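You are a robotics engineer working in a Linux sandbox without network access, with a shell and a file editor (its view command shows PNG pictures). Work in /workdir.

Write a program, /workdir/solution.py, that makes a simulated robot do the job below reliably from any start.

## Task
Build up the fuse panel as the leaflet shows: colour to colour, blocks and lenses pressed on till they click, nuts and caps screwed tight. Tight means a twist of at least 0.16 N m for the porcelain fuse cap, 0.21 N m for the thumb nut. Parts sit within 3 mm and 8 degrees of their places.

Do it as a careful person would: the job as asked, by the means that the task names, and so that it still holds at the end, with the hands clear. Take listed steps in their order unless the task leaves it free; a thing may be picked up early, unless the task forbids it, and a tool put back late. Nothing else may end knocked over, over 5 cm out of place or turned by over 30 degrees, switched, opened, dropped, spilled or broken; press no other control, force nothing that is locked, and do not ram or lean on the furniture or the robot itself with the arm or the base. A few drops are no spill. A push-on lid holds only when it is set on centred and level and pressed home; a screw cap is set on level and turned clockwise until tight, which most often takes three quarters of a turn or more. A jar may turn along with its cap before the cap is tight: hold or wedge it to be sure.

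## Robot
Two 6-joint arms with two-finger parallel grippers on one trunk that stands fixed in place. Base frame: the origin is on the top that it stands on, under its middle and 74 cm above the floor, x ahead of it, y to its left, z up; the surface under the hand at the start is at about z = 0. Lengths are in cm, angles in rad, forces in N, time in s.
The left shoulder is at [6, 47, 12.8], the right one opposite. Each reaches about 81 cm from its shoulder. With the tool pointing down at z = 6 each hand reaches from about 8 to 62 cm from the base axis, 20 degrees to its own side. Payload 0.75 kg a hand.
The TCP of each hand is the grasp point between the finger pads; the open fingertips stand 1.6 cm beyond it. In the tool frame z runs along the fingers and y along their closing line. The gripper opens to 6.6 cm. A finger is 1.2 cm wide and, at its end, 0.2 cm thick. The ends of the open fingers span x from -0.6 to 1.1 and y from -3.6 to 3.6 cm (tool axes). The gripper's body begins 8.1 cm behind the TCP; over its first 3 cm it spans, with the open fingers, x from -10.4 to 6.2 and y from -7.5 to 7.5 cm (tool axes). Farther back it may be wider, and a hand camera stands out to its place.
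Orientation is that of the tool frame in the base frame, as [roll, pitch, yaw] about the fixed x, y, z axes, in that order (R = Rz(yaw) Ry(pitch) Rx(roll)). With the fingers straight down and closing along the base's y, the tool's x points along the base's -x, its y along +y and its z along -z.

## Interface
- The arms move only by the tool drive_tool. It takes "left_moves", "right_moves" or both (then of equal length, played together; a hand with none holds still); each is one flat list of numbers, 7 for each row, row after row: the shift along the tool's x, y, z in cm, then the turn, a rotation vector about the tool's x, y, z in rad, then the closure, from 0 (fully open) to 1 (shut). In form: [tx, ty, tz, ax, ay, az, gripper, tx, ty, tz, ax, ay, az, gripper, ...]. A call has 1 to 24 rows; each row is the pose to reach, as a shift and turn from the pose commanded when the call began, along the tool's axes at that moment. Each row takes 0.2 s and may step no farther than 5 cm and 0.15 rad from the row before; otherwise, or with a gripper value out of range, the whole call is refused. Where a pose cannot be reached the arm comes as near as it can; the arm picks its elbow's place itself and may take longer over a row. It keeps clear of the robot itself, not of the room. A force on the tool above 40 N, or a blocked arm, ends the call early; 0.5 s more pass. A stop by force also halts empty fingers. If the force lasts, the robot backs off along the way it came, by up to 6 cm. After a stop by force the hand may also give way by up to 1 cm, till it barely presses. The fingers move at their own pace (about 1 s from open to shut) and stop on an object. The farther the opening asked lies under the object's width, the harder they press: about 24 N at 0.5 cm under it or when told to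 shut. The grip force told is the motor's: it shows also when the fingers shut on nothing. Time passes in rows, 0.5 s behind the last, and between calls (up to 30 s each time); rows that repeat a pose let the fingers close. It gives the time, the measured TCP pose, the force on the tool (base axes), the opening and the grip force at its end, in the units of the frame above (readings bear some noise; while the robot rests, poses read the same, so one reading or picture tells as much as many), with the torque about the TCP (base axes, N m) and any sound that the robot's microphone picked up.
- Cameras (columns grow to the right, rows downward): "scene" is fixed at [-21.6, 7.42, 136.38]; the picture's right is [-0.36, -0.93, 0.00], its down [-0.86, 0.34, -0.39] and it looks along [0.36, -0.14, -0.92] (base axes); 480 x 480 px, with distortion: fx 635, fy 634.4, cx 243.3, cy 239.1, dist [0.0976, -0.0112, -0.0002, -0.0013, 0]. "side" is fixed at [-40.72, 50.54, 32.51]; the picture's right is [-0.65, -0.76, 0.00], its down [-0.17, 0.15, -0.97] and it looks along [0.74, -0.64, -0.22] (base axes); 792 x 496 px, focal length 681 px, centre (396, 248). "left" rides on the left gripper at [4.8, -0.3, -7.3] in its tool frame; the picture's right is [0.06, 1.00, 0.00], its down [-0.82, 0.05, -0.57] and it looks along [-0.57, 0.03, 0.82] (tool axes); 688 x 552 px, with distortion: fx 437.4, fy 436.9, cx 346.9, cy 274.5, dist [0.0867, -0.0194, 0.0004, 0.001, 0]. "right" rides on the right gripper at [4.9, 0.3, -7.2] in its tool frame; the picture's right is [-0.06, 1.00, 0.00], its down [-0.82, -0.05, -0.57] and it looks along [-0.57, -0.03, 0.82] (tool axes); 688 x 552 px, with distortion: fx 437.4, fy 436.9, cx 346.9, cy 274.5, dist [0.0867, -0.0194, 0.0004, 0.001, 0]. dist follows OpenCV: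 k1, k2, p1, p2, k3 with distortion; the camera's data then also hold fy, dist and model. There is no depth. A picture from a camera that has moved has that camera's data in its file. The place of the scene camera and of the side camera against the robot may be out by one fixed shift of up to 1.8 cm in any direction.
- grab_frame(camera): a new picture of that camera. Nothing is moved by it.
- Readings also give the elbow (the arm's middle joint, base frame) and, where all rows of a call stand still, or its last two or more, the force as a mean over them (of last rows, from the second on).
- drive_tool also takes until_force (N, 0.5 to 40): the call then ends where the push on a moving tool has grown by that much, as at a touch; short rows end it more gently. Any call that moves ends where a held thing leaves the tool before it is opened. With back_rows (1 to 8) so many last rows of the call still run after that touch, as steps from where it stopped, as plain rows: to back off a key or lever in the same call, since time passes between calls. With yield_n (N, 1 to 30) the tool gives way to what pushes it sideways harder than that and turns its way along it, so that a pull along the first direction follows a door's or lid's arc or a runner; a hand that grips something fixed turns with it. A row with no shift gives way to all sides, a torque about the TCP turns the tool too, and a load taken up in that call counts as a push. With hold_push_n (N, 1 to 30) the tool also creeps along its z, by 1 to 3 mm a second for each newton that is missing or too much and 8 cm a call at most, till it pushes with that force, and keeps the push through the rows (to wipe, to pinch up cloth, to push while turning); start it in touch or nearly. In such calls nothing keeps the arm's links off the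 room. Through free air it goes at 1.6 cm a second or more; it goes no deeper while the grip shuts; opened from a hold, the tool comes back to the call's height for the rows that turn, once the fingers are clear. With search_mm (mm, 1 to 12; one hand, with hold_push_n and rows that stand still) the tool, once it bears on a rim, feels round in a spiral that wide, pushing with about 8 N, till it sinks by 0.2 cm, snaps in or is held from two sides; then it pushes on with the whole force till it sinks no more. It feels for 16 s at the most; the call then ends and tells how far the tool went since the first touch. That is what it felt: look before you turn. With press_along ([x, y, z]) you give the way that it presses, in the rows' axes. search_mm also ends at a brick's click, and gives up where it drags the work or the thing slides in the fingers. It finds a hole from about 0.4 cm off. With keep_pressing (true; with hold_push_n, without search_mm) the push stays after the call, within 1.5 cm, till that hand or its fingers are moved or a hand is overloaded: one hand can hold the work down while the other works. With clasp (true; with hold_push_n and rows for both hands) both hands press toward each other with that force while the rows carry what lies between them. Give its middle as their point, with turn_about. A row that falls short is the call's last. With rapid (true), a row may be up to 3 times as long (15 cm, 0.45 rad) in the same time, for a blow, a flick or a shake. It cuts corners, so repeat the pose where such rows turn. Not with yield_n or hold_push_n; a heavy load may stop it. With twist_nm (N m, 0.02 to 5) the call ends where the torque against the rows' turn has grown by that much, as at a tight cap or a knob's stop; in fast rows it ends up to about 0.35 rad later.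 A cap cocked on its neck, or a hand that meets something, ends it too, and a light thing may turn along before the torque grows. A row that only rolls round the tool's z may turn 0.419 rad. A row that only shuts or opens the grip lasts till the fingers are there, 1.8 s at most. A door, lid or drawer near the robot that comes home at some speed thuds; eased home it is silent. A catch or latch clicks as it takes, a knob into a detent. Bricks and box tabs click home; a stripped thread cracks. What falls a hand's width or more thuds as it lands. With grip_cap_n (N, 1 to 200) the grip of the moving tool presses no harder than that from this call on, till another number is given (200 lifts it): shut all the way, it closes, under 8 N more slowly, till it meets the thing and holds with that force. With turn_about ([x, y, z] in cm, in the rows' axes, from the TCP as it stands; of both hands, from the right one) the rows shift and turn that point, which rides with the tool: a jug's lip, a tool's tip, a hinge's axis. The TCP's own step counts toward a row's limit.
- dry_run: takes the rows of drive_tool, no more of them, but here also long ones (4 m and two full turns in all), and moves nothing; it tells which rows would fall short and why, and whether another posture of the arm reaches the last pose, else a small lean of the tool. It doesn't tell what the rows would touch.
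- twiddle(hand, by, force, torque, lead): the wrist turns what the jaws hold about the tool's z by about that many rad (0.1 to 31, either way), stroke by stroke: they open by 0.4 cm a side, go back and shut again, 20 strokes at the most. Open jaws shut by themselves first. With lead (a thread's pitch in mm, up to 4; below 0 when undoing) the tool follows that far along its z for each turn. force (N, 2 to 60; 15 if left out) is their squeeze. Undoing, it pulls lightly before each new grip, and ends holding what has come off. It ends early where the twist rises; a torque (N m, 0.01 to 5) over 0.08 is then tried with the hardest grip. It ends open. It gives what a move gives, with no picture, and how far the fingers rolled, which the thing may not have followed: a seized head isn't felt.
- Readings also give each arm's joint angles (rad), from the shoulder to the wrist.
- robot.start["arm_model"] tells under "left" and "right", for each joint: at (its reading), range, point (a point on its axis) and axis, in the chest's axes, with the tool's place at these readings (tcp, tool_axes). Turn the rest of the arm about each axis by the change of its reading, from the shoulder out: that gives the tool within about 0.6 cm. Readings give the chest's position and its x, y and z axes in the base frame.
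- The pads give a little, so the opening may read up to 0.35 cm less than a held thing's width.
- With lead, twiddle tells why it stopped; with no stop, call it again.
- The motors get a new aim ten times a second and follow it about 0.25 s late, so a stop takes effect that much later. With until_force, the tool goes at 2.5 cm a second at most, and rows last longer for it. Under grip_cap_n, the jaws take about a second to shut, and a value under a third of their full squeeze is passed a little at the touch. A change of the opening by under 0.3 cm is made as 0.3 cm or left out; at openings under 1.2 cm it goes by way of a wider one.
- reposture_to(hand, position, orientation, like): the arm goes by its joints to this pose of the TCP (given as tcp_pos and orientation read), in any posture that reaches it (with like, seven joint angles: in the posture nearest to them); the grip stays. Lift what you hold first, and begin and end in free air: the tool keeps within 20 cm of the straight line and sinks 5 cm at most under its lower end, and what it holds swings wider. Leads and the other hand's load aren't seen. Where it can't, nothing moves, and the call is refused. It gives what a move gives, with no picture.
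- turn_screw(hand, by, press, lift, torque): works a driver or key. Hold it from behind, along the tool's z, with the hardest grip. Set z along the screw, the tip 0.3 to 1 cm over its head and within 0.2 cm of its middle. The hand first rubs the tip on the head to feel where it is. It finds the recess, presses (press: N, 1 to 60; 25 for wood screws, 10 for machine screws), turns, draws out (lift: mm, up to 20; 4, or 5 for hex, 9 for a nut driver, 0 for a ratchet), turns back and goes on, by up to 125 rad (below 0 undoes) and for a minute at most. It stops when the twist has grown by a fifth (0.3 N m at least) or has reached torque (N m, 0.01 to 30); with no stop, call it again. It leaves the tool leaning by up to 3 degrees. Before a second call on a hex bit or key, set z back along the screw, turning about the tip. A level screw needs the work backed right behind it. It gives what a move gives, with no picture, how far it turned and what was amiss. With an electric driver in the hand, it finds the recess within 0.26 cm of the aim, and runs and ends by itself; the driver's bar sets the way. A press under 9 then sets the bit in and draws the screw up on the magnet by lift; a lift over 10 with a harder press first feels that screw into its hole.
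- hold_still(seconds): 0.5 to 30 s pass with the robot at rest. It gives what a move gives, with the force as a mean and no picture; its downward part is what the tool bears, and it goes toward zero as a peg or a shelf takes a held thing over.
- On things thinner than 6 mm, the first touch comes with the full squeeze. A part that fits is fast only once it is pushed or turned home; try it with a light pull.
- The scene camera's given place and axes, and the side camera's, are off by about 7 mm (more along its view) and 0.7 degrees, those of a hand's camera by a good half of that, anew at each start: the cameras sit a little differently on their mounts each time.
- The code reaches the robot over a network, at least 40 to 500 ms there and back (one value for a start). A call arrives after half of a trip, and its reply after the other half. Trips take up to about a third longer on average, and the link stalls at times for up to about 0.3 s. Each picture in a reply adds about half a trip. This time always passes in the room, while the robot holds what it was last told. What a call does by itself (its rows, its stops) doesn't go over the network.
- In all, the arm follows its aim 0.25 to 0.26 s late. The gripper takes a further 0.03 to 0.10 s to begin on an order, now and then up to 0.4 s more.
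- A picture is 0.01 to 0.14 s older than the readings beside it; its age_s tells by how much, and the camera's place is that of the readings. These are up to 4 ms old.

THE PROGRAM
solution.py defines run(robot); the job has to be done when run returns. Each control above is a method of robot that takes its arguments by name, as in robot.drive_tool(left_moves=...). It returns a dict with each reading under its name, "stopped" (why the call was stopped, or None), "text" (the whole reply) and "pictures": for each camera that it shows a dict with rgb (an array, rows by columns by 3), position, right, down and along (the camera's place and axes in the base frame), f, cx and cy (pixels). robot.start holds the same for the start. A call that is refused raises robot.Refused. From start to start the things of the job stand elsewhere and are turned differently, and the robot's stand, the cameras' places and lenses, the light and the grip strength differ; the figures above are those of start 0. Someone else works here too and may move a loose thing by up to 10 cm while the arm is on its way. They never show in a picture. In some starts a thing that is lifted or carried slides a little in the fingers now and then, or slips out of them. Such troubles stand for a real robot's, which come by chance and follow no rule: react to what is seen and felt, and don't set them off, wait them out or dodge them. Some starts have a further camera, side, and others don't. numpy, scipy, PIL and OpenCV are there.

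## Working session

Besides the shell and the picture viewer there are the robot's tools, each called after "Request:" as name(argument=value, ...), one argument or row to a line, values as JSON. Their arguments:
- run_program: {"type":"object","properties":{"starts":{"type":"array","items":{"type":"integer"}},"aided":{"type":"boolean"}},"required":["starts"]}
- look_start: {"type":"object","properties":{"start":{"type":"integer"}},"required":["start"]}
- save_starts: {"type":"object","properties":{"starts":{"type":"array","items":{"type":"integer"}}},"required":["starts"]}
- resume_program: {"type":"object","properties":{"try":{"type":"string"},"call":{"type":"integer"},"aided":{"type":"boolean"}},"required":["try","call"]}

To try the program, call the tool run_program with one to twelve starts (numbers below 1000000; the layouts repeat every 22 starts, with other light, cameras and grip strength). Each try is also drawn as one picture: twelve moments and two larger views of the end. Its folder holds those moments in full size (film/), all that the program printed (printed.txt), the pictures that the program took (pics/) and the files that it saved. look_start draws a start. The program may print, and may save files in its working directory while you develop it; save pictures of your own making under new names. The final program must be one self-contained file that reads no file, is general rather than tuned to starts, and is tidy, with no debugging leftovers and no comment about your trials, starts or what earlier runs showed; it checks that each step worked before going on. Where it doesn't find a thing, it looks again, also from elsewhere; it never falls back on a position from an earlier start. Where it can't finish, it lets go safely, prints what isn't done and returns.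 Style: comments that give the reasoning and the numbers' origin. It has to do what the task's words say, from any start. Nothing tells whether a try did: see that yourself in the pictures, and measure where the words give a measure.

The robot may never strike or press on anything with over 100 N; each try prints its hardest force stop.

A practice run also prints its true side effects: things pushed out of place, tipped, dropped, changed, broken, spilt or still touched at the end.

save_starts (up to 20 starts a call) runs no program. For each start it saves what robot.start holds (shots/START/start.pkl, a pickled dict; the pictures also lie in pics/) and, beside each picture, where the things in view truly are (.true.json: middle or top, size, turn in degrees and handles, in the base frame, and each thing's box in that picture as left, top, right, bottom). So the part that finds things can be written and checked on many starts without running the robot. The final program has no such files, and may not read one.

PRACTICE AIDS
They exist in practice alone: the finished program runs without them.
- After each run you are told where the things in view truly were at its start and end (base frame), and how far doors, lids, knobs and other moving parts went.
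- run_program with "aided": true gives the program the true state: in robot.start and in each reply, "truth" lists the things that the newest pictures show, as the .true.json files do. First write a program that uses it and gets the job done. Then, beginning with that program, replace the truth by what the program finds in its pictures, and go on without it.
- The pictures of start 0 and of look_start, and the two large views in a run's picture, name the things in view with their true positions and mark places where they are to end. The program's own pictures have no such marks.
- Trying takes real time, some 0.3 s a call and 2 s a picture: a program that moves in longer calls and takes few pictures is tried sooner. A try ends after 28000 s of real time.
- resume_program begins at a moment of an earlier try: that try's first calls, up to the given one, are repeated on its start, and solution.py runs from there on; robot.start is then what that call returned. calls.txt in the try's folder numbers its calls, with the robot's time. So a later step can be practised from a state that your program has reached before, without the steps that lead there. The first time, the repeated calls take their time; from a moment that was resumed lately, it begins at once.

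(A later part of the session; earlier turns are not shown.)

```bash
cd /workdir/src; wc -l *; cat s0_about.py s1_geometry.py s2_models.py
```

```text
    15 s0_about.py
   172 s1_geometry.py
   155 s2_models.py
   334 s3_vision.py
   232 s4_arm.py
   206 s5_parts.py
   142 s6_scene.py
   321 s7_motion.py
   329 s8_handling.py
   416 s9_building.py
    23 s9z_run.py
  2345 total
"""Builds up the fuse panel as its leaflet shows.

The order is the leaflet's: terminal blocks, gauge rings, cartridges, cover,
thumb nuts, lenses, fuse caps. Only the hands' cameras are used.

1. Both hands look over the table. Views of the panel from many postures
   calibrate each arm, whose readings are some degrees off.
2. Each part is looked at again just before it is picked. If it lies on its
   side or out of the right hand's reach, it is first set down anew.
3. Over its place, part and panel are measured in one picture, so that the
   arm's remaining error cancels.
4. A part counts as built in when it was felt to be fast (a click, its depth,
   the twist) and is then seen to sit well. If not, the step is taken up again
   from what the camera shows.
"""
from collections import namedtuple
from contextlib import suppress
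from copy import copy
from dataclasses import dataclass, replace
from functools import lru_cache
from itertools import combinations, groupby, islice, product

import cv2
import numpy as np
from scipy.optimize import least_squares
from scipy.spatial.transform import Rotation

cv2.setNumThreads(1)


class Trouble(Exception):
    """A step did not work out; the message says which."""


class Slipped(Trouble):
    """The robot reports that the held thing has left the fingers."""


# ---------------------------------------------------------------- geometry
# Poses are 4 x 4 matrices; lengths are in cm, angles in rad.

X, Y, Z = np.eye(3)
norm = np.linalg.norm


def rot_x(a):
    c, s = np.cos(a), np.sin(a)
    return np.array([[1, 0, 0], [0, c, -s], [0, s, c]])


def rot_y(a):
    c, s = np.cos(a), np.sin(a)
    return np.array([[c, 0, s], [0, 1, 0], [-s, 0, c]])


def rot_z(a):
    c, s = np.cos(a), np.sin(a)
    return np.array([[c, -s, 0], [s, c, 0], [0, 0, 1]])


def rot(vector):
    return cv2.Rodrigues(np.array(vector, float))[0]


def rotvec(R):
    return Rotation.from_matrix(R).as_rotvec()


def pose(R=np.eye(3), p=(0, 0, 0)):
    T = np.eye(4)
    T[:3, :3], T[:3, 3] = R, p
    return T


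def shift(x=0., y=0., z=0.):
    return pose(p=(x, y, z))


def inv(T):
    return pose(T[:3, :3].T, -T[:3, :3].T @ T[:3, 3])


def apply(T, points):
    return np.asarray(points) @ T[:3, :3].T + T[:3, 3]


def nudged(T, step):
    """T shifted by step[:3] and turned about its own origin by step[3:], in the outer axes."""
    return pose(rot(step[3:]) @ T[:3, :3], T[:3, 3] + step[:3])


def difference(T, origin):
    """The step that nudges origin to T."""
    return np.r_[T[:3, 3] - origin[:3, 3], rotvec(T[:3, :3] @ origin[:3, :3].T)]


def angle_between(a, b):
    return np.arccos(np.clip(a @ b / norm(a) / norm(b), -1, 1))


def swing(a, b):
    """The smallest rotation that takes the direction a to the direction b."""
    axis = np.cross(a, b)
    return rot(axis / max(norm(axis), 1e-9) * angle_between(a, b))


def yaw_of(T):
    return np.arctan2(T[1, 0], T[0, 0])


def level(T):
    """The nearest pose that lies flat on the table."""
    return pose(rot_z(yaw_of(T)), T[:3, 3] * [1, 1, 0])


def wrap(a):
    return (a + np.pi) % (2 * np.pi) - np.pi


DOWN = np.diag([-1., 1., -1.])      # fingers straight down, closing along y


# -------------------------------------------------------------- kinematics
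# Link lengths and joint ranges are those of robot.start["arm_model"]. Of its
# seven joints the third never moves; the other six are a waist, a shoulder,
# an elbow and a spherical wrist.

UPPER_ARM = np.array([5.955, 0., 30.])
FOREARM = 30.
HAND = 19.975
# Inside the true ranges by a margin for the readings' errors. The elbow is
# kept bent and the wrist on one side of its singularity, so that every pose
# has one posture and straight joint paths join all postures.
JOINT_LOW = np.array([-2.95, -1.75, .45, -1.95, .3, -2.98])
JOINT_HIGH = np.array([2.95, 1.2, 3., 1.95, 2.17, 2.98])


def links(shoulder, q):
    """Elbow, wrist, the six joint axes and the tool's pose at the joint angles q."""
    waist = rot_z(q[0])
    upper = waist @ rot_y(q[1])
    fore = upper @ rot_y(q[2])
    rolled = fore @ rot_z(q[3])
    tool = rolled @ rot_y(q[4]) @ rot_z(q[5])
    elbow = shoulder + upper @ UPPER_ARM
    wrist = elbow + FOREARM * fore[:, 2]
    axes = np.array([Z, waist[:, 1], waist[:, 1], fore[:, 2], rolled[:, 1], tool[:, 2]])
    return elbow, wrist, axes, pose(tool, wrist + HAND * tool[:, 2])


def forward(shoulder, q):
    return links(shoulder, q)[3]


def inverse(shoulder, T):
    """The joint angles for the tool pose T, or None beyond the arm's length."""
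    x, y, z = T[:3, 3] - HAND * T[:3, 2] - shoulder
    upper, crook = norm(UPPER_ARM), np.arctan2(UPPER_ARM[0], UPPER_ARM[2])
    cosine = (x * x + y * y + z * z - upper ** 2 - FOREARM ** 2) / (2 * upper * FOREARM)
    if abs(cosine) > 1:
        return None
    bend = np.arccos(cosine)
    q0, q2 = np.arctan2(y, x), bend + crook
    q1 = np.arctan2(np.hypot(x, y), z) - crook - np.arctan2(FOREARM * np.sin(bend),
                                                            upper + FOREARM * cosine)
    W = (rot_z(q0) @ rot_y(q1 + q2)).T @ T[:3, :3]
    return np.array([q0, q1, q2, np.arctan2(W[1, 2], W[0, 2]),
                     np.arccos(np.clip(W[2, 2], -1, 1)), np.arctan2(W[2, 1], -W[2, 0])])


def jacobian(shoulder, q, point):
    """Shift of a point that rides on the tool, and the tool's turn, per rad of each joint."""
    elbow, wrist, axes, _ = links(shoulder, q)
    pivots = np.array([shoulder, shoulder, elbow, wrist, wrist, wrist])
    return np.r_[np.cross(axes, point - pivots).T, axes.T]


def weight_torque(shoulder, q):
    """Torque (N m) of the arm's own weight about each joint, for links of about 0.75 kg."""
    elbow, wrist, axes, tool = links(shoulder, q)
    pivots = np.array([shoulder, shoulder, elbow, wrist, wrist, wrist])
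    torque = np.zeros(6)
    for centre, joints in (((shoulder + elbow) / 2, 2), ((elbow + wrist) / 2, 3),
                           (wrist + 9 * tool[:3, 2], 6)):
        lever = (centre - pivots[:joints]) / 100
        torque[:joints] += 7.3 * (lever[:, 0] * axes[:joints, 1] - lever[:, 1] * axes[:joints, 0])
    return torque


# ------------------------------------------------------------------ models
# A model is a list of convex shapes. Dimensions were measured by fitting
# these shapes to hand-camera pictures from many sides.

# layer: higher ones cover lower ones. foot: edges below this z lie in their
# own shadow and are not used. facing: a flat mark that shows to this side only.
# glossy: a flat face that may mirror a lamp.
Shape = namedtuple('Shape', 'points colour layer foot facing glossy',
                   defaults=(0, -99., None, False))


def lathe(profile, x=0., y=0., sides=32):
    """Points of a body of revolution with the given (radius, z) profile."""
    a = np.arange(sides) * 2 * np.pi / sides
    return np.concatenate([np.c_[x + r * np.cos(a), y + r * np.sin(a), np.full(sides, z)]
                           for r, z in profile])


def box(x, y, size_x, size_y, bottom, top, rounding=0.):
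    signs = np.array(list(product((-1, 1), repeat=3)))
    half = np.array([size_x, size_y, top - bottom]) / 2 - rounding
    corners = signs * half + [x, y, (bottom + top) / 2]
    if not rounding:
        return corners
    octant = [[np.cos(a) * np.cos(e), np.sin(a) * np.cos(e), np.sin(e)]
              for a in np.radians([0, 30, 60, 90]) for e in np.radians([0, 30, 60])] + [Z]
    return (corners[:, None] + rounding * signs[:, None] * np.array(octant)).reshape(-1, 3)


# The panel's frame: x along the board, y toward the sockets, z = 0 on the table.
BOARD = (26., 13.6, 1.4)
SOCKETS = {'green': (-6.5, 3.), 'red': (0., 3.), 'blue': (6.5, 3.)}
CLIPS = {'blue': (-10.8, 2.6), 'green': (10.8, 2.6)}
LAMPS = [(-6.5, -4.2), (0., -4.2), (6.5, -4.2)]
STUDS = [(-10.8, -4.2), (10.8, -4.2)]
POSTS = [(-10.8, 6.25), (10.8, 6.25)]
NECK_TOP, SPACER_TOP, BULB_TOP, STUD_TOP = 4.01, 3.95, 5.49, 5.96
PLATE, RIB_Y, RIB_TOP = .3, -1., 1.7        # the cover's thickness, and the rib that it is held by


def bare_panel():
    top = BOARD[2]
    shapes = [Shape(box(0, 0, 25.91, 13.55, 0, top, .08), 'board', 0, 1.)]
    for x, y in SOCKETS.values():
        shapes += [Shape(box(x, y, 5.15, 5.15, top, 3.01, .2), 'white', 2, 2.5),
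                   Shape(lathe([(1.65, 3.01), (1.65, 3.91), (1.55, NECK_TOP)], x, y), 'brass', 3),
                   Shape(lathe([(1.35, NECK_TOP)], x, y), 'any', 3)]
    for x, y in LAMPS:
        shapes += [Shape(lathe([(.71, top), (.71, 4.37)], x, y), 'black', 4),
                   Shape(lathe([(.54, 4.37), (.54, 5.16), (.38, BULB_TOP)], x, y), 'bulb', 4)]
    for colour, (x, y) in CLIPS.items():
        shapes.append(Shape(box(x, y, 1.43, 4.6, top, top), colour, 1))
        for end in (-1, 1):
            shapes += [Shape(box(x, y + end * 2.1, 2.2, 1.1, top, 2.), 'any', 2),
                       Shape(box(x, y + end * 2.51, 2.2, .28, 2., 2.), 'steel', 2.5)]
    for places, radius in ((STUDS, .8), (POSTS, .4)):
        for x, y in places:
            shapes += [Shape(lathe([(radius, top), (radius, SPACER_TOP)], x, y), 'any', 4),
                       Shape(lathe([(radius, SPACER_TOP)], x, y), 'steel', 4)]
    for x, y in STUDS:
        shapes.append(Shape(lathe([(.39, SPACER_TOP), (.39, 5.76), (.24, STUD_TOP)], x, y),
                            'steel', 4))
    return shapes


def disc(radius, z, colour, x=0., y=0., layer=0, side=1, glossy=False):
    return Shape(lathe([(radius, z)], x, y), colour, layer, facing=side * Z, glossy=glossy)


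@lru_cache(maxsize=None)
def part_model(kind, colour):
    """A part's shapes, upright as it is built in, with z = 0 at its underside."""
    if kind == 'ring':
        return [Shape(lathe([(1.24, 0), (1.24, 1.78)]), 'dark ' + colour, foot=.5),
                disc(1.24, 1.78, colour, glossy=True), disc(.57, 1.58, 'black', layer=1),
                disc(.57, 0, 'black', layer=1, side=-1)]
    if kind == 'nut':
        return [Shape(lathe([(.85, 0), (.85, .5)]), 'brass', foot=.3),
                Shape(lathe([(1.46, .5), (1.46, 1.5)]), 'dark brass', foot=.3),
                disc(1.46, 1.5, 'brass', glossy=True), disc(.42, 1.5, 'dark brass'),
                disc(1.46, .5, 'brass', side=-1, glossy=True), disc(.45, 0, 'black', side=-1)]
    if kind == 'lens':
        return [Shape(lathe([(1.04, 0), (1.04, 1.66), (.84, 1.97), (.3, 2.1)]), 'orange'),
                disc(.72, 0, 'any', side=-1)]
    if kind == 'block':
        return [Shape(box(0, 0, 1.485, 4.6, 0, 2.06, .1), colour)] + [
            disc(.26, 2.1, 'brass', y=y, layer=1) for y in (-1.45, -.48, .48, 1.45)]
    if kind == 'cartridge':
        body = [(.5, 0, 1.25, 'any'), (1.04, 1.25, 2.2, 'dark white'), (1.04, 2.2, 3.75, colour),
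                (1.04, 3.75, 4.5, 'white'), (.9, 4.5, 4.8, 'steel')]
        return [Shape(lathe([(r, low), (r, high)]), coat, glossy=coat == 'steel')
                for r, low, high, coat in body] + [disc(.535, 4.8, colour)]
    if kind == 'cap':
        return [Shape(lathe([(1.97, 0), (1.97, 1.42)]), 'brass'), disc(1.75, 0, 'any', side=-1),
                Shape(lathe([(2.07, 1.42), (2.07, 5.3), (1.77, 5.8)]), 'white'),
                disc(1.77, 5.8, 'white'), disc(.66, 5.8, 'dark grey')]
    # The cover, in the frame of the panel that it fits.
    shapes = [Shape(box(0, 0, 26, 13.6, PLATE, PLATE), 'grey'),
              Shape(box(0, RIB_Y, 17.5, .8, PLATE, RIB_TOP), 'any', 2)]
    for name, (x, y) in SOCKETS.items():
        shapes += [Shape(lathe([(2.79, PLATE)], x, y + .03, 64), name, 1),
                   Shape(lathe([(2.4, PLATE)], x, y + .03, 64), 'any', 1)]
    return shapes + [disc(radius, PLATE, 'table', x, y, 1)
                     for places, radius in ((LAMPS, .83), (STUDS, .47)) for x, y in places]


def placed(model, T, layer, floor):
    """What shows above a floor of a model that is moved into another model's frame."""
    shapes = [s._replace(points=apply(T, s.points), layer=layer + s.layer / 100, foot=floor + .1,
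                         facing=None if s.facing is None else T[:3, :3] @ s.facing) for s in model]
    return [s._replace(points=np.maximum(s.points, [-99, -99, floor]))
            for s in shapes if s.points[:, 2].max() > floor + .05]


def muted(model):
    """Shapes that hide what lies behind them, but whose own edges are not used."""
    return [shape._replace(colour='any') for shape in model]


def panel_model(built):
    """The panel with the parts built in. Their edges are not used, as they sit with some play."""
    model = bare_panel()
    layer, floor = 4, NECK_TOP
    for cover in (part for part in built if part.kind == 'cover'):
        # Little of the panel itself shows now, so it is located by its cover.
        layer, floor = 9, cover.pose[2, 3] + PLATE
        plate = [shape._replace(points=apply(cover.pose, shape.points), layer=(5, 6, 9)[shape.layer],
                                colour='any' if shape.colour == 'table' else shape.colour)
                 for shape in cover.model]
        standing = placed([shape for shape in model if shape.layer == 4], np.eye(4), layer, floor)
        model = muted(model + standing) + plate
    for part in built:
        if part.kind == 'block':
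            model += muted(placed(part.model, part.pose, 2.7, 2.))
        elif part.kind != 'cover':
            model += muted(placed(part.model, part.pose, layer, floor))
    return model


def finger_shapes(width):
    """The edges of both fingers that the hand's camera sees, in the tool's frame."""
    blade = np.array([[.873, 0, 1.6], [.873, .132, 1.6], [-.13, 0, 1.586],
                      [-2.148, .565, -4], [1.585, 1.782, -2]])
    return [Shape((blade + [0, width / 2, 0]) * [1, side, 1], 'black', foot=-1.95)
            for side in (-1, 1)]


def finger_screens(width):
    """Hulls that cover all of the fingers and their carriages in the hand's picture."""
    blade = [[.873, 0, 1.6], [.873, .132, 1.6], [-.13, 0, 1.586], [-3.05, .82, -6.5], [1.98, 2.7, -4]]
    carriage = [[2.52, .6, -4.2], [2.52, 9, -4.2], [-3.05, 9, -6.5], [-3.05, .82, -6.5]]
    return [(np.array(hull) + [0, width / 2, 0]) * [1, side, 1]
            for hull in (blade, carriage) for side in (-1, 1)]
```

```bash
cd /workdir/src; cat s4_arm.py s7_motion.py
```

```text
# -------------------------------------------------------------------- arms

# Friction holds each joint until the command leads it by about this much (rad).
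DEAD_BAND = np.array([.005, .007, .0075, .002, .002, .0055])
FULL_WIDTH = 6.6
SHOULDERS = {'left': np.array([6., 47., 12.8]), 'right': np.array([6., -47., 12.8])}


def read_pose(reply, hand):
    roll, pitch, yaw = reply[hand + '_orientation']
    return pose(rot_z(yaw) @ rot_y(pitch) @ rot_x(roll), reply[hand + '_tcp_pos'])


class Arm:
    """One arm, addressed by true poses: it allows for the readings' errors and for friction."""

    def __init__(self, robot, hand):
        self.robot, self.hand = robot, hand
        self.shoulder = SHOULDERS[hand]
        self.signs = np.array([-1, 1, 1, -1, 1, -1]) if hand == 'left' else np.ones(6)
        self.take(robot.start)
        self.given_mount = inv(self.read) @ camera_pose(robot.start['pictures'][hand])
        self.mount = self.given_mount
        self.offset, self.flex = np.zeros(6), np.zeros(6)
        self.gain = np.ones(3, np.float32)
        self.fingers, self.sightings, self.calibrated = None, [], False
        self.play = np.zeros(6)         # how far the command leads each joint
        self.opening = FULL_WIDTH       # the opening last asked for
        self.heard = ''                 # the sounds since this was last emptied

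    def take(self, reply):
        self.reply = reply
        self.read = read_pose(reply, self.hand)
        self.joints = np.delete(reply[self.hand + '_joint angles'], 2) * self.signs
        self.width = reply[self.hand + '_width']

    def error(self, q):
        """By how much the true joint angles exceed the readings."""
        return self.offset + self.flex * weight_torque(self.shoulder, q)

    def corrected(self, read, joints):
        return (read @ inv(forward(self.shoulder, joints))
                @ forward(self.shoulder, joints + self.error(joints)))

    @property
    def tool(self):
        return self.corrected(self.read, self.joints)

    @property
    def posture(self):
        q = inverse(self.shoulder, self.tool)
        return self.joints + self.error(self.joints) if q is None else q

    def leeway(self, q):
        """How far each joint is from the nearer end of its range."""
        return np.minimum(q - self.offset - JOINT_LOW, JOINT_HIGH - q + self.offset)

    def solve(self, T):
        """The true joint angles for a tool pose, or None if it is out of range."""
        q = inverse(self.shoulder, T)
        return q if q is not None and self.leeway(q).min() > 0 else None

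    def look(self):
        picture = self.robot.grab_frame(camera=self.hand)['pictures'][self.hand]
        return View(self, picture)

    def drive(self, steps, **options):
        """One call through poses in the tool's frame; False if a stop that was asked for ends it."""
        rows = [[*step[:3, 3], *rotvec(step[:3, :3]), 1 - self.opening / FULL_WIDTH]
                for step in steps]
        try:
            self.take(self.robot.drive_tool(**{self.hand + '_moves': np.ravel(rows).tolist()},
                                            **options))
        except self.robot.Refused as refusal:
            raise Trouble(f'a move of the {self.hand} arm was refused: {refusal}') from None
        self.heard += self.reply.get('heard') or ''
        stopped = self.reply['stopped']
        if stopped or 'hold_push_n' in options:
            self.play = np.zeros(6)
        if stopped and 'left the tool' in stopped:
            raise Slipped(f'a part slipped out of the {self.hand} hand')
        if stopped and not options.keys() & {'until_force', 'twist_nm', 'search_mm'}:
            raise Trouble(f'the {self.hand} arm was stopped: {stopped}')
        return not stopped

    def strides(self, path):
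        """Each step of a joint path in rows: a row may go 5 cm and turn 0.15 rad."""
        poses = [forward(self.shoulder, q) for q in path]
        steps = np.array([difference(b, a) for a, b in zip(poses, poses[1:])])
        return np.maximum(norm(steps[:, :3], axis=1) / 4.8, norm(steps[:, 3:], axis=1) / .144)

    def follow(self, path, speed=.85, **options):
        """Go through true joint angles at a share of the top speed, easing in and out."""
        here, play = self.posture, self.play
        path = np.array([here, *path])
        distance = np.r_[0, np.cumsum(self.strides(path) + 1e-6)]
        count = int(distance[-1] / speed + min(1.5, 4 * distance[-1])) + 1
        ramp = np.minimum(np.minimum(np.arange(count) + 1, np.arange(count, 0, -1) * .8), 2)
        marks = np.cumsum(ramp) / ramp.sum() * distance[-1]
        stations = np.array([np.interp(marks, distance, joint) for joint in path.T]).T
        commands = [here - self.error(here) + play]
        turning_point = here
        for q in stations:
            # The command leads each joint by its dead band, the way it has to go.
            moving = abs(q - turning_point) > .0006
            play = np.where(moving, DEAD_BAND * np.sign(q - turning_point), play)
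            turning_point = np.where(moving, q, turning_point)
            command = q - self.error(q) + play
            pieces = int(self.strides([commands[-1], command])[0]) + 1
            commands += list(np.linspace(commands[-1], command, pieces + 1)[1:])
        # A joint that is left at the edge of its dead band creeps on, so the lead is taken back.
        commands += [commands[-1], commands[-1] - .8 * play]
        poses = [forward(self.shoulder, q) for q in commands]
        while len(poses) > 1:
            # About 20 rows a call keep its whole turn under half a revolution.
            count = 20 if len(poses) > 23 else len(poses) - 1
            if not self.drive([inv(poses[0]) @ T for T in poses[1:count + 1]], **options):
                return False
            poses = poses[count:]
        # After a short move, what a joint fell short by still lies in its play.
        small = abs(path - here).max(0) < .03
        self.play = np.clip(.2 * play + small * (path[-1] - self.posture), -DEAD_BAND, DEAD_BAND)
        return True

    def line(self, start, end):
        """Joint angles along the straight line between two poses, or None if out of range."""
        step = difference(end, start)
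        count = int(max(norm(step[:3]), 15 * norm(step[3:]))) + 1
        path = [self.solve(nudged(start, step * (i + 1) / count)) for i in range(count)]
        return None if any(q is None for q in path) else path

    def slide(self, T, speed=.5, **options):
        path = self.line(self.tool, T)
        if path is None:
            raise Trouble(f'the {self.hand} arm cannot reach that far')
        return self.follow(path, speed, **options)

    def settle(self, T, point=np.zeros(3), tolerance=.03, tries=5):
        """Bring a point that rides on the tool to where the tool pose T puts it.

        The big joints stick and slip by a millimetre or so; the last of the
        sideways error is taken out with the wrist, which tilts the tool by 0.3
        degrees for each millimetre.
        """
        for _ in range(tries):
            tool = self.tool
            miss = np.r_[apply(T, point) - apply(tool, point), difference(T, tool)[3:]]
            if norm(miss[:3]) > .25 or norm(miss[3:]) > .03:
                self.slide(T)
            elif norm(miss[:2]) > tolerance or abs(miss[5]) > tolerance / 5:
                q = self.posture
                J = jacobian(self.shoulder, q, apply(tool, point))[[0, 1, 5], 3:]
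                self.follow([q + np.r_[0, 0, 0, np.linalg.solve(J, miss[[0, 1, 5]])]])
            else:
                break

    def set_opening(self, opening, **options):
        self.opening = float(np.clip(opening, 0, FULL_WIDTH))
        self.drive([np.eye(4)], **options)

    def press(self, force, seconds=1., aside=np.zeros(3), **options):
        """Push straight down with a force, and shift the command sideways meanwhile."""
        R = self.tool[:3, :3]
        return self.drive([shift(*aside @ R)] * round(seconds * 5), hold_push_n=force,
                          press_along=(-R[2]).tolist(), **options)

    @property
    def twist(self):
        """The torque (N m) that the wrist exerts, clockwise from above."""
        return -self.read[:3, 2] @ self.reply[self.hand + '_torque']

    def find_fingers(self, views):
        """Where the open fingers truly are, in the tool's frame that the given mount implies."""
        view = copy(views[0])
        view.rgb = np.mean([v.rgb for v in views], axis=0).astype(np.uint8)     # blurs all else
        model = finger_shapes(view.width)
        drawing = dict(camera=self.given_mount, behind='any', hidden=view.rim)
        fits = []
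        for corner in product((-.6, 0, .6), repeat=3):      # edges within a finger can mislead a fit
            start = scan(view, model, shift(*corner), np.array([.6, .6, .6, 0, 0, 0]), **drawing)
            fits.append(fit(view, model, np.eye(4), [.5] * 3 + [.006] * 3, (16, 10, 6, 4, 3),
                            start=start, spacing=4, **drawing))
        return max(fits, key=lambda found: found.quality)

    def note_panel(self, view, found):
        """Keep a sighting of the panel for the calibration."""
        # The arm's own scatter, 0.3 mm and 0.1 degrees at the hand, as it shows at the panel.
        lever = np.eye(6)
        lever[:3, 3:] = np.cross(np.eye(3), found.pose[:3, 3] - view.tool[:3, 3]).T
        scatter = lever @ np.diag(np.square([.03] * 3 + [.002] * 3)) @ lever.T
        self.sightings.append((view.read, view.joints, view.camera, found.pose,
                               whitening(found.information, scatter)))

    def misses(self, x, panel):
        """Adopt the calibration x; how far the fingers and the panel then are from their pictures.

        x holds the joints' offsets, their flex per N m and the mount's error,
        in units of their usual spread.
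        """
        self.offset = x[:6] * [.02, .02, .02, .05, .05, .05]
        self.flex = [0, 0, .0008, -.0055, -.006, 0] + x[6:12] * [0, .0005, .001, .002, .002, 0]
        self.mount = nudged(self.given_mount, x[12:] * [.4, .4, .4, .01, .01, .01])
        weight = whitening(self.fingers.information, np.diag(np.square([.015] * 3 + [.002] * 3)))
        rows = [weight @ difference(self.given_mount @ inv(self.mount), self.fingers.pose)]
        for read, joints, assumed, seen, weight in self.sightings:
            camera = self.corrected(read, joints) @ self.mount
            rows.append(weight @ difference(assumed @ inv(camera) @ panel, seen))
        return np.concatenate(rows)


def whitening(information, scatter):
    covariance = np.linalg.inv(information + 1e-3 * np.eye(6)) + scatter
    return np.linalg.cholesky(np.linalg.inv(covariance)).T


def calibrate(arms, guess):
    """Calibrate the arms so that all their sightings show one panel, flat on the table."""
    def panel(x):
        return nudged(guess, x[:6] * [3, 3, .02, .001, .001, .2])

    def misses(x):
        own = x[6:].reshape(-1, 18)
        return np.concatenate([x] + [arm.misses(y, panel(x)) for arm, y in zip(arms, own)])

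    x = least_squares(misses, np.zeros(6 + 18 * len(arms)), loss='soft_l1', f_scale=2,
                      max_nfev=15).x
    misses(x)
    for arm in arms:
        arm.calibrated = True
    return panel(x)


# ------------------------------------------------------------------ motion
# The arm is a cloud of points that has to stay above a map of heights. So
# the way straight up from a free pose is always free.

PAD, TIP = .37, 1.6         # the middle of the fingertips' edge, in the tool's x and z


def lattice(x, y, z, step):
    ticks = [np.linspace(low, high, int((high - low) / step) + 2) for low, high in (x, y, z)]
    return np.stack(np.meshgrid(*ticks), -1).reshape(-1, 3)


@lru_cache(maxsize=None)
def hand_points(opening):
    """Points of the fingers, and of the rest of the hand, in the tool's frame."""
    fingers = [[x, side * (opening / 2 + out * (.13 + .46 * back)), TIP - back]
               for back in (0, .6, 1.3, 2.1, 3, 4, 5) for side in (-1, 1) for out in (0, 1)
               for x in np.linspace(-.13 - .36 * back, .87 + .2 * back, 3)]
    half = opening / 2 + 4.3
    body = [lattice((-3, 2.6), (-half, half), (-8, -4.2), 2.4),     # the fingers' carriages
            lattice((-3.2, 3.2), (-7.7, 7.7), (-11, -8), 3.1),      # their rail
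            lattice((3, 6.4), (-1.6, 1.6), (-10, -6.8), 3.5),       # the camera
            lattice((-10.4, -3), (-2.5, 2.5), (-14, -9.3), 2.6),    # a bracket opposite
            lattice((-3.5, 3.5), (-3.5, 3.5), (-23, -13), 3.6)]     # the wrist
    return np.array(fingers), np.concatenate(body)


def arm_points(arm, q, opening):
    """The same in the base frame, with the forearm's underside."""
    elbow, wrist, _, tool = links(arm.shoulder, q)
    fingers, body = hand_points(round(opening, 1))
    forearm = np.linspace(wrist, elbow, 7)[:, None] + [[3, 0, -3], [-3, 0, -3], [0, 3, -3], [0, -3, -3]]
    return apply(tool, fingers), np.r_[apply(tool, body), forearm.reshape(-1, 3)]


def sunk(points, heights):
    """How far the points reach into the heights; below 0 if they are clear."""
    return (heights[cells(points)] - points[:, 2]).max()


def attitude(heading, tilt=0., lean=0.):
    """A tool's rotation. Tilt swings the fingers toward the heading and lowers the camera."""
    return rot_z(heading) @ rot_y(-tilt) @ rot_x(lean) @ DOWN


def outward(arm, point):
    """The level direction from the arm's shoulder to a point."""
    way = (point - arm.shoulder) * [1, 1, 0]
    return way / norm(way)


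def bearing(arm, point):
    return np.arctan2(*outward(arm, point)[1::-1])


class Terrain:
    """The heights of all things, widened by several margins."""

    def __init__(self, scene, without=None):
        known, unknown = scene.known_heights(without), scene.unknown_heights()
        self.known = known
        self.close = cv2.dilate(known, round_kernel(.25))
        self.near = cv2.dilate(known, round_kernel(.75))
        self.unknown = cv2.dilate(unknown, round_kernel(.5))
        self.wide = cv2.dilate(np.maximum(known, unknown), round_kernel(1.5))
        free = (np.maximum(known, unknown) == 0).astype(np.uint8)
        self.room = cv2.distanceTransform(free, cv2.DIST_L2, 5) * CELL

    def blocked(self, arm, T, opening):
        """Whether a pose is out of reach, or well inside a known thing."""
        q = arm.solve(T)
        return q is None or sunk(np.concatenate(arm_points(arm, q, opening)), self.known) > .3

    def cost(self, arm, T, opening):
        """How awkward a pose is: under 1 is good, infinite is out of reach or in a known thing."""
        q = arm.solve(T)
        if q is None or arm.leeway(q).min() < .05:      # some is kept for corrections
            return np.inf
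        fingers, body = arm_points(arm, q, opening)
        if sunk(fingers, self.close) > -.1 or sunk(body, self.near) > -.6:
            return np.inf
        return ((np.maximum(1 - arm.leeway(q) / .4, 0) ** 2).sum() * 2.5
                + min(max(sunk(fingers, self.near), 0), 1.5)
                + min(max(sunk(body, self.wide) + 1.5, 0), 4) * .5
                + max(sunk(np.r_[fingers, body], self.unknown), 0) * 2)

    def free_roll(self, arm, T):
        """The widest range of the last joint through which the hand can turn at this pose."""
        q = inverse(arm.shoulder, T)
        angles = np.linspace(JOINT_LOW[5] + .15, JOINT_HIGH[5] - .15, 58) + arm.offset[5]
        bodies = [arm_points(arm, np.r_[q[:5], angle], 5.)[1] for angle in angles]
        free = [max(sunk(body, self.near) + .6, sunk(body, self.unknown)) < 0 for body in bodies]
        runs = [[angle for angle, _ in run] for ok, run in groupby(zip(angles, free), lambda a: a[1])
                if ok]
        widest = max(runs, key=len, default=arm.posture[5] + np.array([-.5, .5]))
        return widest[0], widest[-1]

    def danger(self, arm, path, load):
        """How much of a joint path passes within 1.5 cm of something, or lower than a cap is tall.

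        A part may have been moved to any place that was seen free.
        """
        total = 0.
        for q in path:
            points = np.concatenate([*arm_points(arm, q, arm.width),
                                     apply(forward(arm.shoulder, q), load)])
            total += np.clip(max(sunk(points, self.wide) + 1.5, 6.3 - points[:, 2].min()), 0, 4)
        return total

    def route(self, arm, goal, load=np.zeros((0, 3))):
        """A joint path up, across and down to the goal that keeps clear, or most nearly so."""
        def ascent(q, height):
            path, T = [q], forward(arm.shoulder, q)
            # Where the arm cannot rise straight, it draws toward the middle of its reach.
            way = outward(arm, T[:3, 3]) * np.sign(35 - norm((T[:3, 3] - arm.shoulder)[:2]))
            while T[2, 3] < height - .01:
                rise = min(1.5, height - T[2, 3]) * Z
                steps = (shift(*rise + aside * way) @ T for aside in (0, .5, 1, 2))
                T = next((step for step in steps if arm.solve(step) is not None), None)
                if T is None:
                    break
                path.append(arm.solve(T))
            return path

        def between(a, b):
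            return list(np.linspace(a, b, int(2 * arm.strides([a, (a + b) / 2, b]).sum()) + 2)[1:])

        if arm.solve(goal) is None:
            raise Trouble(f'the {arm.hand} arm cannot reach that far')
        options = []
        for detour, height in product(range(5), (0, 8, 10.5, 13, 16, 20, 25)):
            up, down = ascent(arm.posture, height), ascent(arm.solve(goal), height)
            stops = [up[-1], down[-1]]
            if detour:
                middle = forward(arm.shoulder, np.mean(stops, axis=0))
                inward = -outward(arm, middle[:3, 3])
                aside = (8 * inward, 8 * X, 16 * inward, 15 * X)[detour - 1]
                stops.insert(1, arm.solve(shift(*aside) @ middle))
                if stops[1] is None:
                    continue
            across = [q for a, b in zip(stops, stops[1:]) for q in between(a, b)]
            danger = self.danger(arm, [up[-1]] + across, load)
            options.append((danger + .02 * len(options), up[1:] + across + down[-2::-1]))
            if danger == 0:
                break
        return min(options, key=lambda option: option[0])[1]

    def viewpoint(self, arm, aim, distance, heading, tilt=0., lean=0.):
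        """A roomy tool pose, near the attitude wished for, from which the camera faces aim."""
        options = sorted(product(np.arange(-3, 3.1, .25), (0, .25, .5), (.42, .6, .8), (0, 5, 10)),
                         key=lambda o: abs(o[0]) + 3 * o[1] + 3 * o[2] + .15 * o[3])
        for turn, more_tilt, angle, farther in options:
            # The fingers hide what lies more than 0.8 rad from their direction.
            R = attitude(heading + turn, tilt + more_tilt, lean)
            sight = R @ [-np.sin(angle), 0, np.cos(angle)]
            T = pose(R, aim - (distance + farther) * sight - R @ arm.mount[:3, 3])
            if (self.cost(arm, T, FULL_WIDTH) < 1.2 and norm((T[:3, 3] - arm.shoulder)[:2]) > 20
                    and sunk(np.concatenate(arm_points(arm, arm.solve(T), FULL_WIDTH)),
                             self.wide) < -2):
                return T
        return None


# ---------------------------------------------------------------- planning
# A part is built in by the right hand, from straight above. One that lies on
# its side, or beyond that hand's reach, is first set down again: picked with
# the hand tilted one way and set down with it tilted the other way, it makes
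# a quarter turn.

# The fingertips' height above a part's underside while it is built in: low
# enough for a firm hold, high enough to clear the panel when the part is home.
BUILD_GRIPS = {'block': 1., 'ring': 1.15, 'cartridge': 3., 'nut': .4, 'lens': .6, 'cap': 3.6,
               'cover': .6}
HEADINGS = np.radians(np.arange(0, 360, 15))
QUARTER = np.pi / 2
REGRIP_COST = 4.

# tool: the pose that holds the part. held: the part's pose in the tool's frame.
# span: its width between the fingers. back: how far short the hand stops to look at it.
Grip = namedtuple('Grip', 'arm tool held span opening back')
# target: the part as it is to be set down, or None if it can be built in.
Move = namedtuple('Move', 'cost grip target')


def grip_at(arm, part, tool):
    points = apply(inv(tool), part.points)
    span = KINDS['cover'].width if part.kind == 'cover' else np.ptp(points[:, 1])
    back = (part.points[:, 2].max() - apply(tool, TIP * Z)[2] + 1.5) / -tool[2, 2]
    return Grip(arm, tool, inv(tool) @ part.pose, span, min(span + 1.8, FULL_WIDTH),
                np.clip(back, 4, 6.5))


def closing_headings(part):
    """The tool's headings at which the fingers meet two opposite sides of the part."""
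    level = [axis for axis in part.pose[:3, :3].T if abs(axis[2]) < .5]
    if part.kind != 'block':
        if abs(part.pose[2, 2]) > .9:
            return HEADINGS
        level = [part.pose[:3, 2], np.cross(Z, part.pose[:3, 2])]
    return [np.arctan2(axis[1], axis[0]) + flip for axis in level for flip in (0, np.pi)]


class Planner:
    def __init__(self, scene, arms, part):
        self.left, self.right = arms['left'], arms['right']
        self.terrain = Terrain(scene, without=part)
        self.panel, self.failed_grips = scene.panel, scene.failed_grips

    def grip_cost(self, grip):
        cost = self.terrain.cost(grip.arm, grip.tool, grip.opening)
        for step in (shift(z=-grip.back), shift(z=-grip.back / 2)):
            if cost < np.inf:
                cost = max(cost, self.terrain.cost(grip.arm, grip.tool @ step, grip.opening))
        liftable = cost < np.inf and grip.arm.solve(shift(z=5) @ grip.tool) is not None
        failures = sum(norm(difference(grip.tool, tool) * [1, 1, 1, 6, 6, 6]) < 2.5
                       for tool in self.failed_grips)
        return cost + 2 * failures if liftable else np.inf

    def to_build(self, part):
        """The best grip for building the part in from where it is."""
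        if not part.upright or norm((part.waist - self.right.shoulder)[:2]) > 60:
            return None
        point = apply(part.pose, [0, RIB_Y * (part.kind == 'cover'), BUILD_GRIPS[part.kind]])
        headings = HEADINGS
        if part.kind in ('block', 'cover'):
            headings = yaw_of(part.pose) + QUARTER * (part.kind == 'block') + np.array([0, np.pi])
        moves = []
        for heading in headings:
            R = attitude(heading)
            grip = grip_at(self.right, part, pose(R, point - R @ [PAD, 0, TIP]))
            cost = self.grip_cost(grip) + .1 * abs(wrap(heading - bearing(self.right, point)))
            if part.kind == 'cover':
                on_panel = self.panel @ shift(z=SPACER_TOP + 4) @ inv(grip.held)
                cost += self.terrain.cost(self.right, on_panel, 1.)
            moves.append(Move(cost, grip, None))
        return cheapest(moves)

    def picks(self, part):
        """Ways to pick the part for setting it down again: (cost, grip, turn), the best first."""
        best = {}
        for arm, heading, turn in product((self.left, self.right), closing_headings(part),
                                          (0, QUARTER, -QUARTER)):
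            turning = rot(-turn * attitude(heading)[:, 1])
            if turn and (turning @ part.pose[:3, 2])[2] < part.pose[2, 2] + .5:
                continue
            waists = [part.waist[2], part.resting(turning @ part.pose[:3, :3], 0, 0).waist[2]]
            tilts = -np.sign(turn) * np.radians([35, 40, 45, 50, 55]) if turn else \
                np.radians([0, 20, -20, 35, -35])
            for tilt in tilts:
                # The fingertips' lower corner stays 0.3 cm above the table at both ends.
                both = np.array([tilt, tilt + turn])
                depth = np.clip(((waists - .5 * abs(np.sin(both)) - .3) / np.cos(both)).min(), .22, 1)
                R = attitude(heading, tilt)
                tool = pose(R, part.waist - R @ [PAD, 0, TIP - depth])
                if arm.solve(tool) is None:
                    continue
                grip = grip_at(arm, part, tool)
                cost = (self.grip_cost(grip) + (0 if turn else 1.5 * abs(tilt))
                        + 2 * max(grip.span - 4.8, 0))
                key = arm.hand, turn, tilt, round(grip.span)
                if cost < best.get(key, (np.inf,))[0]:
                    best[key] = cost, grip, turn
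        return sorted(best.values(), key=lambda pick: pick[0])

    def spots(self, part, arm, last):
        """Free places that the arm reaches, as (cost, x, y), the best first."""
        x, y, room = GRID_X[::10, ::10], GRID_Y[::10, ::10], self.terrain.room[::10, ::10]
        own, right = (np.hypot(x - a.shoulder[0], y - a.shoulder[1]) for a in (arm, self.right))
        cost = (.25 * np.maximum(8 - room, 0) + .015 * np.hypot(x - part.waist[0], y - part.waist[1])
                + .1 * np.maximum(own - 52, 0) + .1 * np.maximum(26 - own, 0)
                + (.12 if last else .03) * np.maximum(right - 50, 0))
        good = (room > KINDS[part.kind].height / 2 + 2) & (own < 67) & (own > 18) & (x > 2)
        if last:
            good &= right < 57
        return sorted(zip(cost[good], x[good], y[good]))[:45]

    def set_downs(self, part, grip, turn, last):
        """Ways to set the picked part down, as (cost, the part as it then stands)."""
        turned = part.resting(rot(-turn * grip.tool[:3, 1]) @ part.pose[:3, :3], 0, 0)
        for spot_cost, x, y in self.spots(part, grip.arm, last):
            options = []
            for heading in HEADINGS[::2]:
                target = pose(rot_z(heading), (x, y, 0)) @ turned.pose
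                cost = self.grip_cost(grip._replace(tool=target @ inv(grip.held)))
                if cost < 8:
                    options.append((spot_cost + cost, replace(part, pose=target)))
            options.sort(key=lambda option: option[0])
            yield from options[:1 if turned.upright and part.kind != 'block' else 3]

    def search(self, part, regrips):
        """The first move of a good plan with so many set-downs, with the whole plan's cost."""
        if regrips == 0:
            return self.to_build(part)
        picks = [(cost, grip, turn) for cost, grip, turn in self.picks(part)
                 if regrips > 1 or (rot(-turn * grip.tool[:3, 1]) @ part.pose[:3, 2])[2] > .9]
        best = None
        for pick_cost, grip, turn in picks[:8]:
            if best is not None and best.cost < pick_cost + 2:
                break
            options = islice(self.set_downs(part, grip, turn, regrips == 1), 8)
            for cost, target in sorted(options, key=lambda option: option[0])[:4 // regrips]:
                rest = self.search(target, regrips - 1)
                if rest is not None:
                    best = cheapest([best, Move(pick_cost + cost + rest.cost, grip, target)])
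        return best

    def plan(self, part):
        best = None
        for regrips in range(1 if part.kind == 'cover' else 4):
            if best is not None and best.cost < REGRIP_COST * regrips + 2:
                break
            move = self.search(part, regrips)
            best = cheapest([best, move and move._replace(cost=move.cost + REGRIP_COST * regrips)])
        return best


def cheapest(moves):
    return min((move for move in moves if move is not None and move.cost < np.inf),
               key=lambda move: move.cost, default=None)
```

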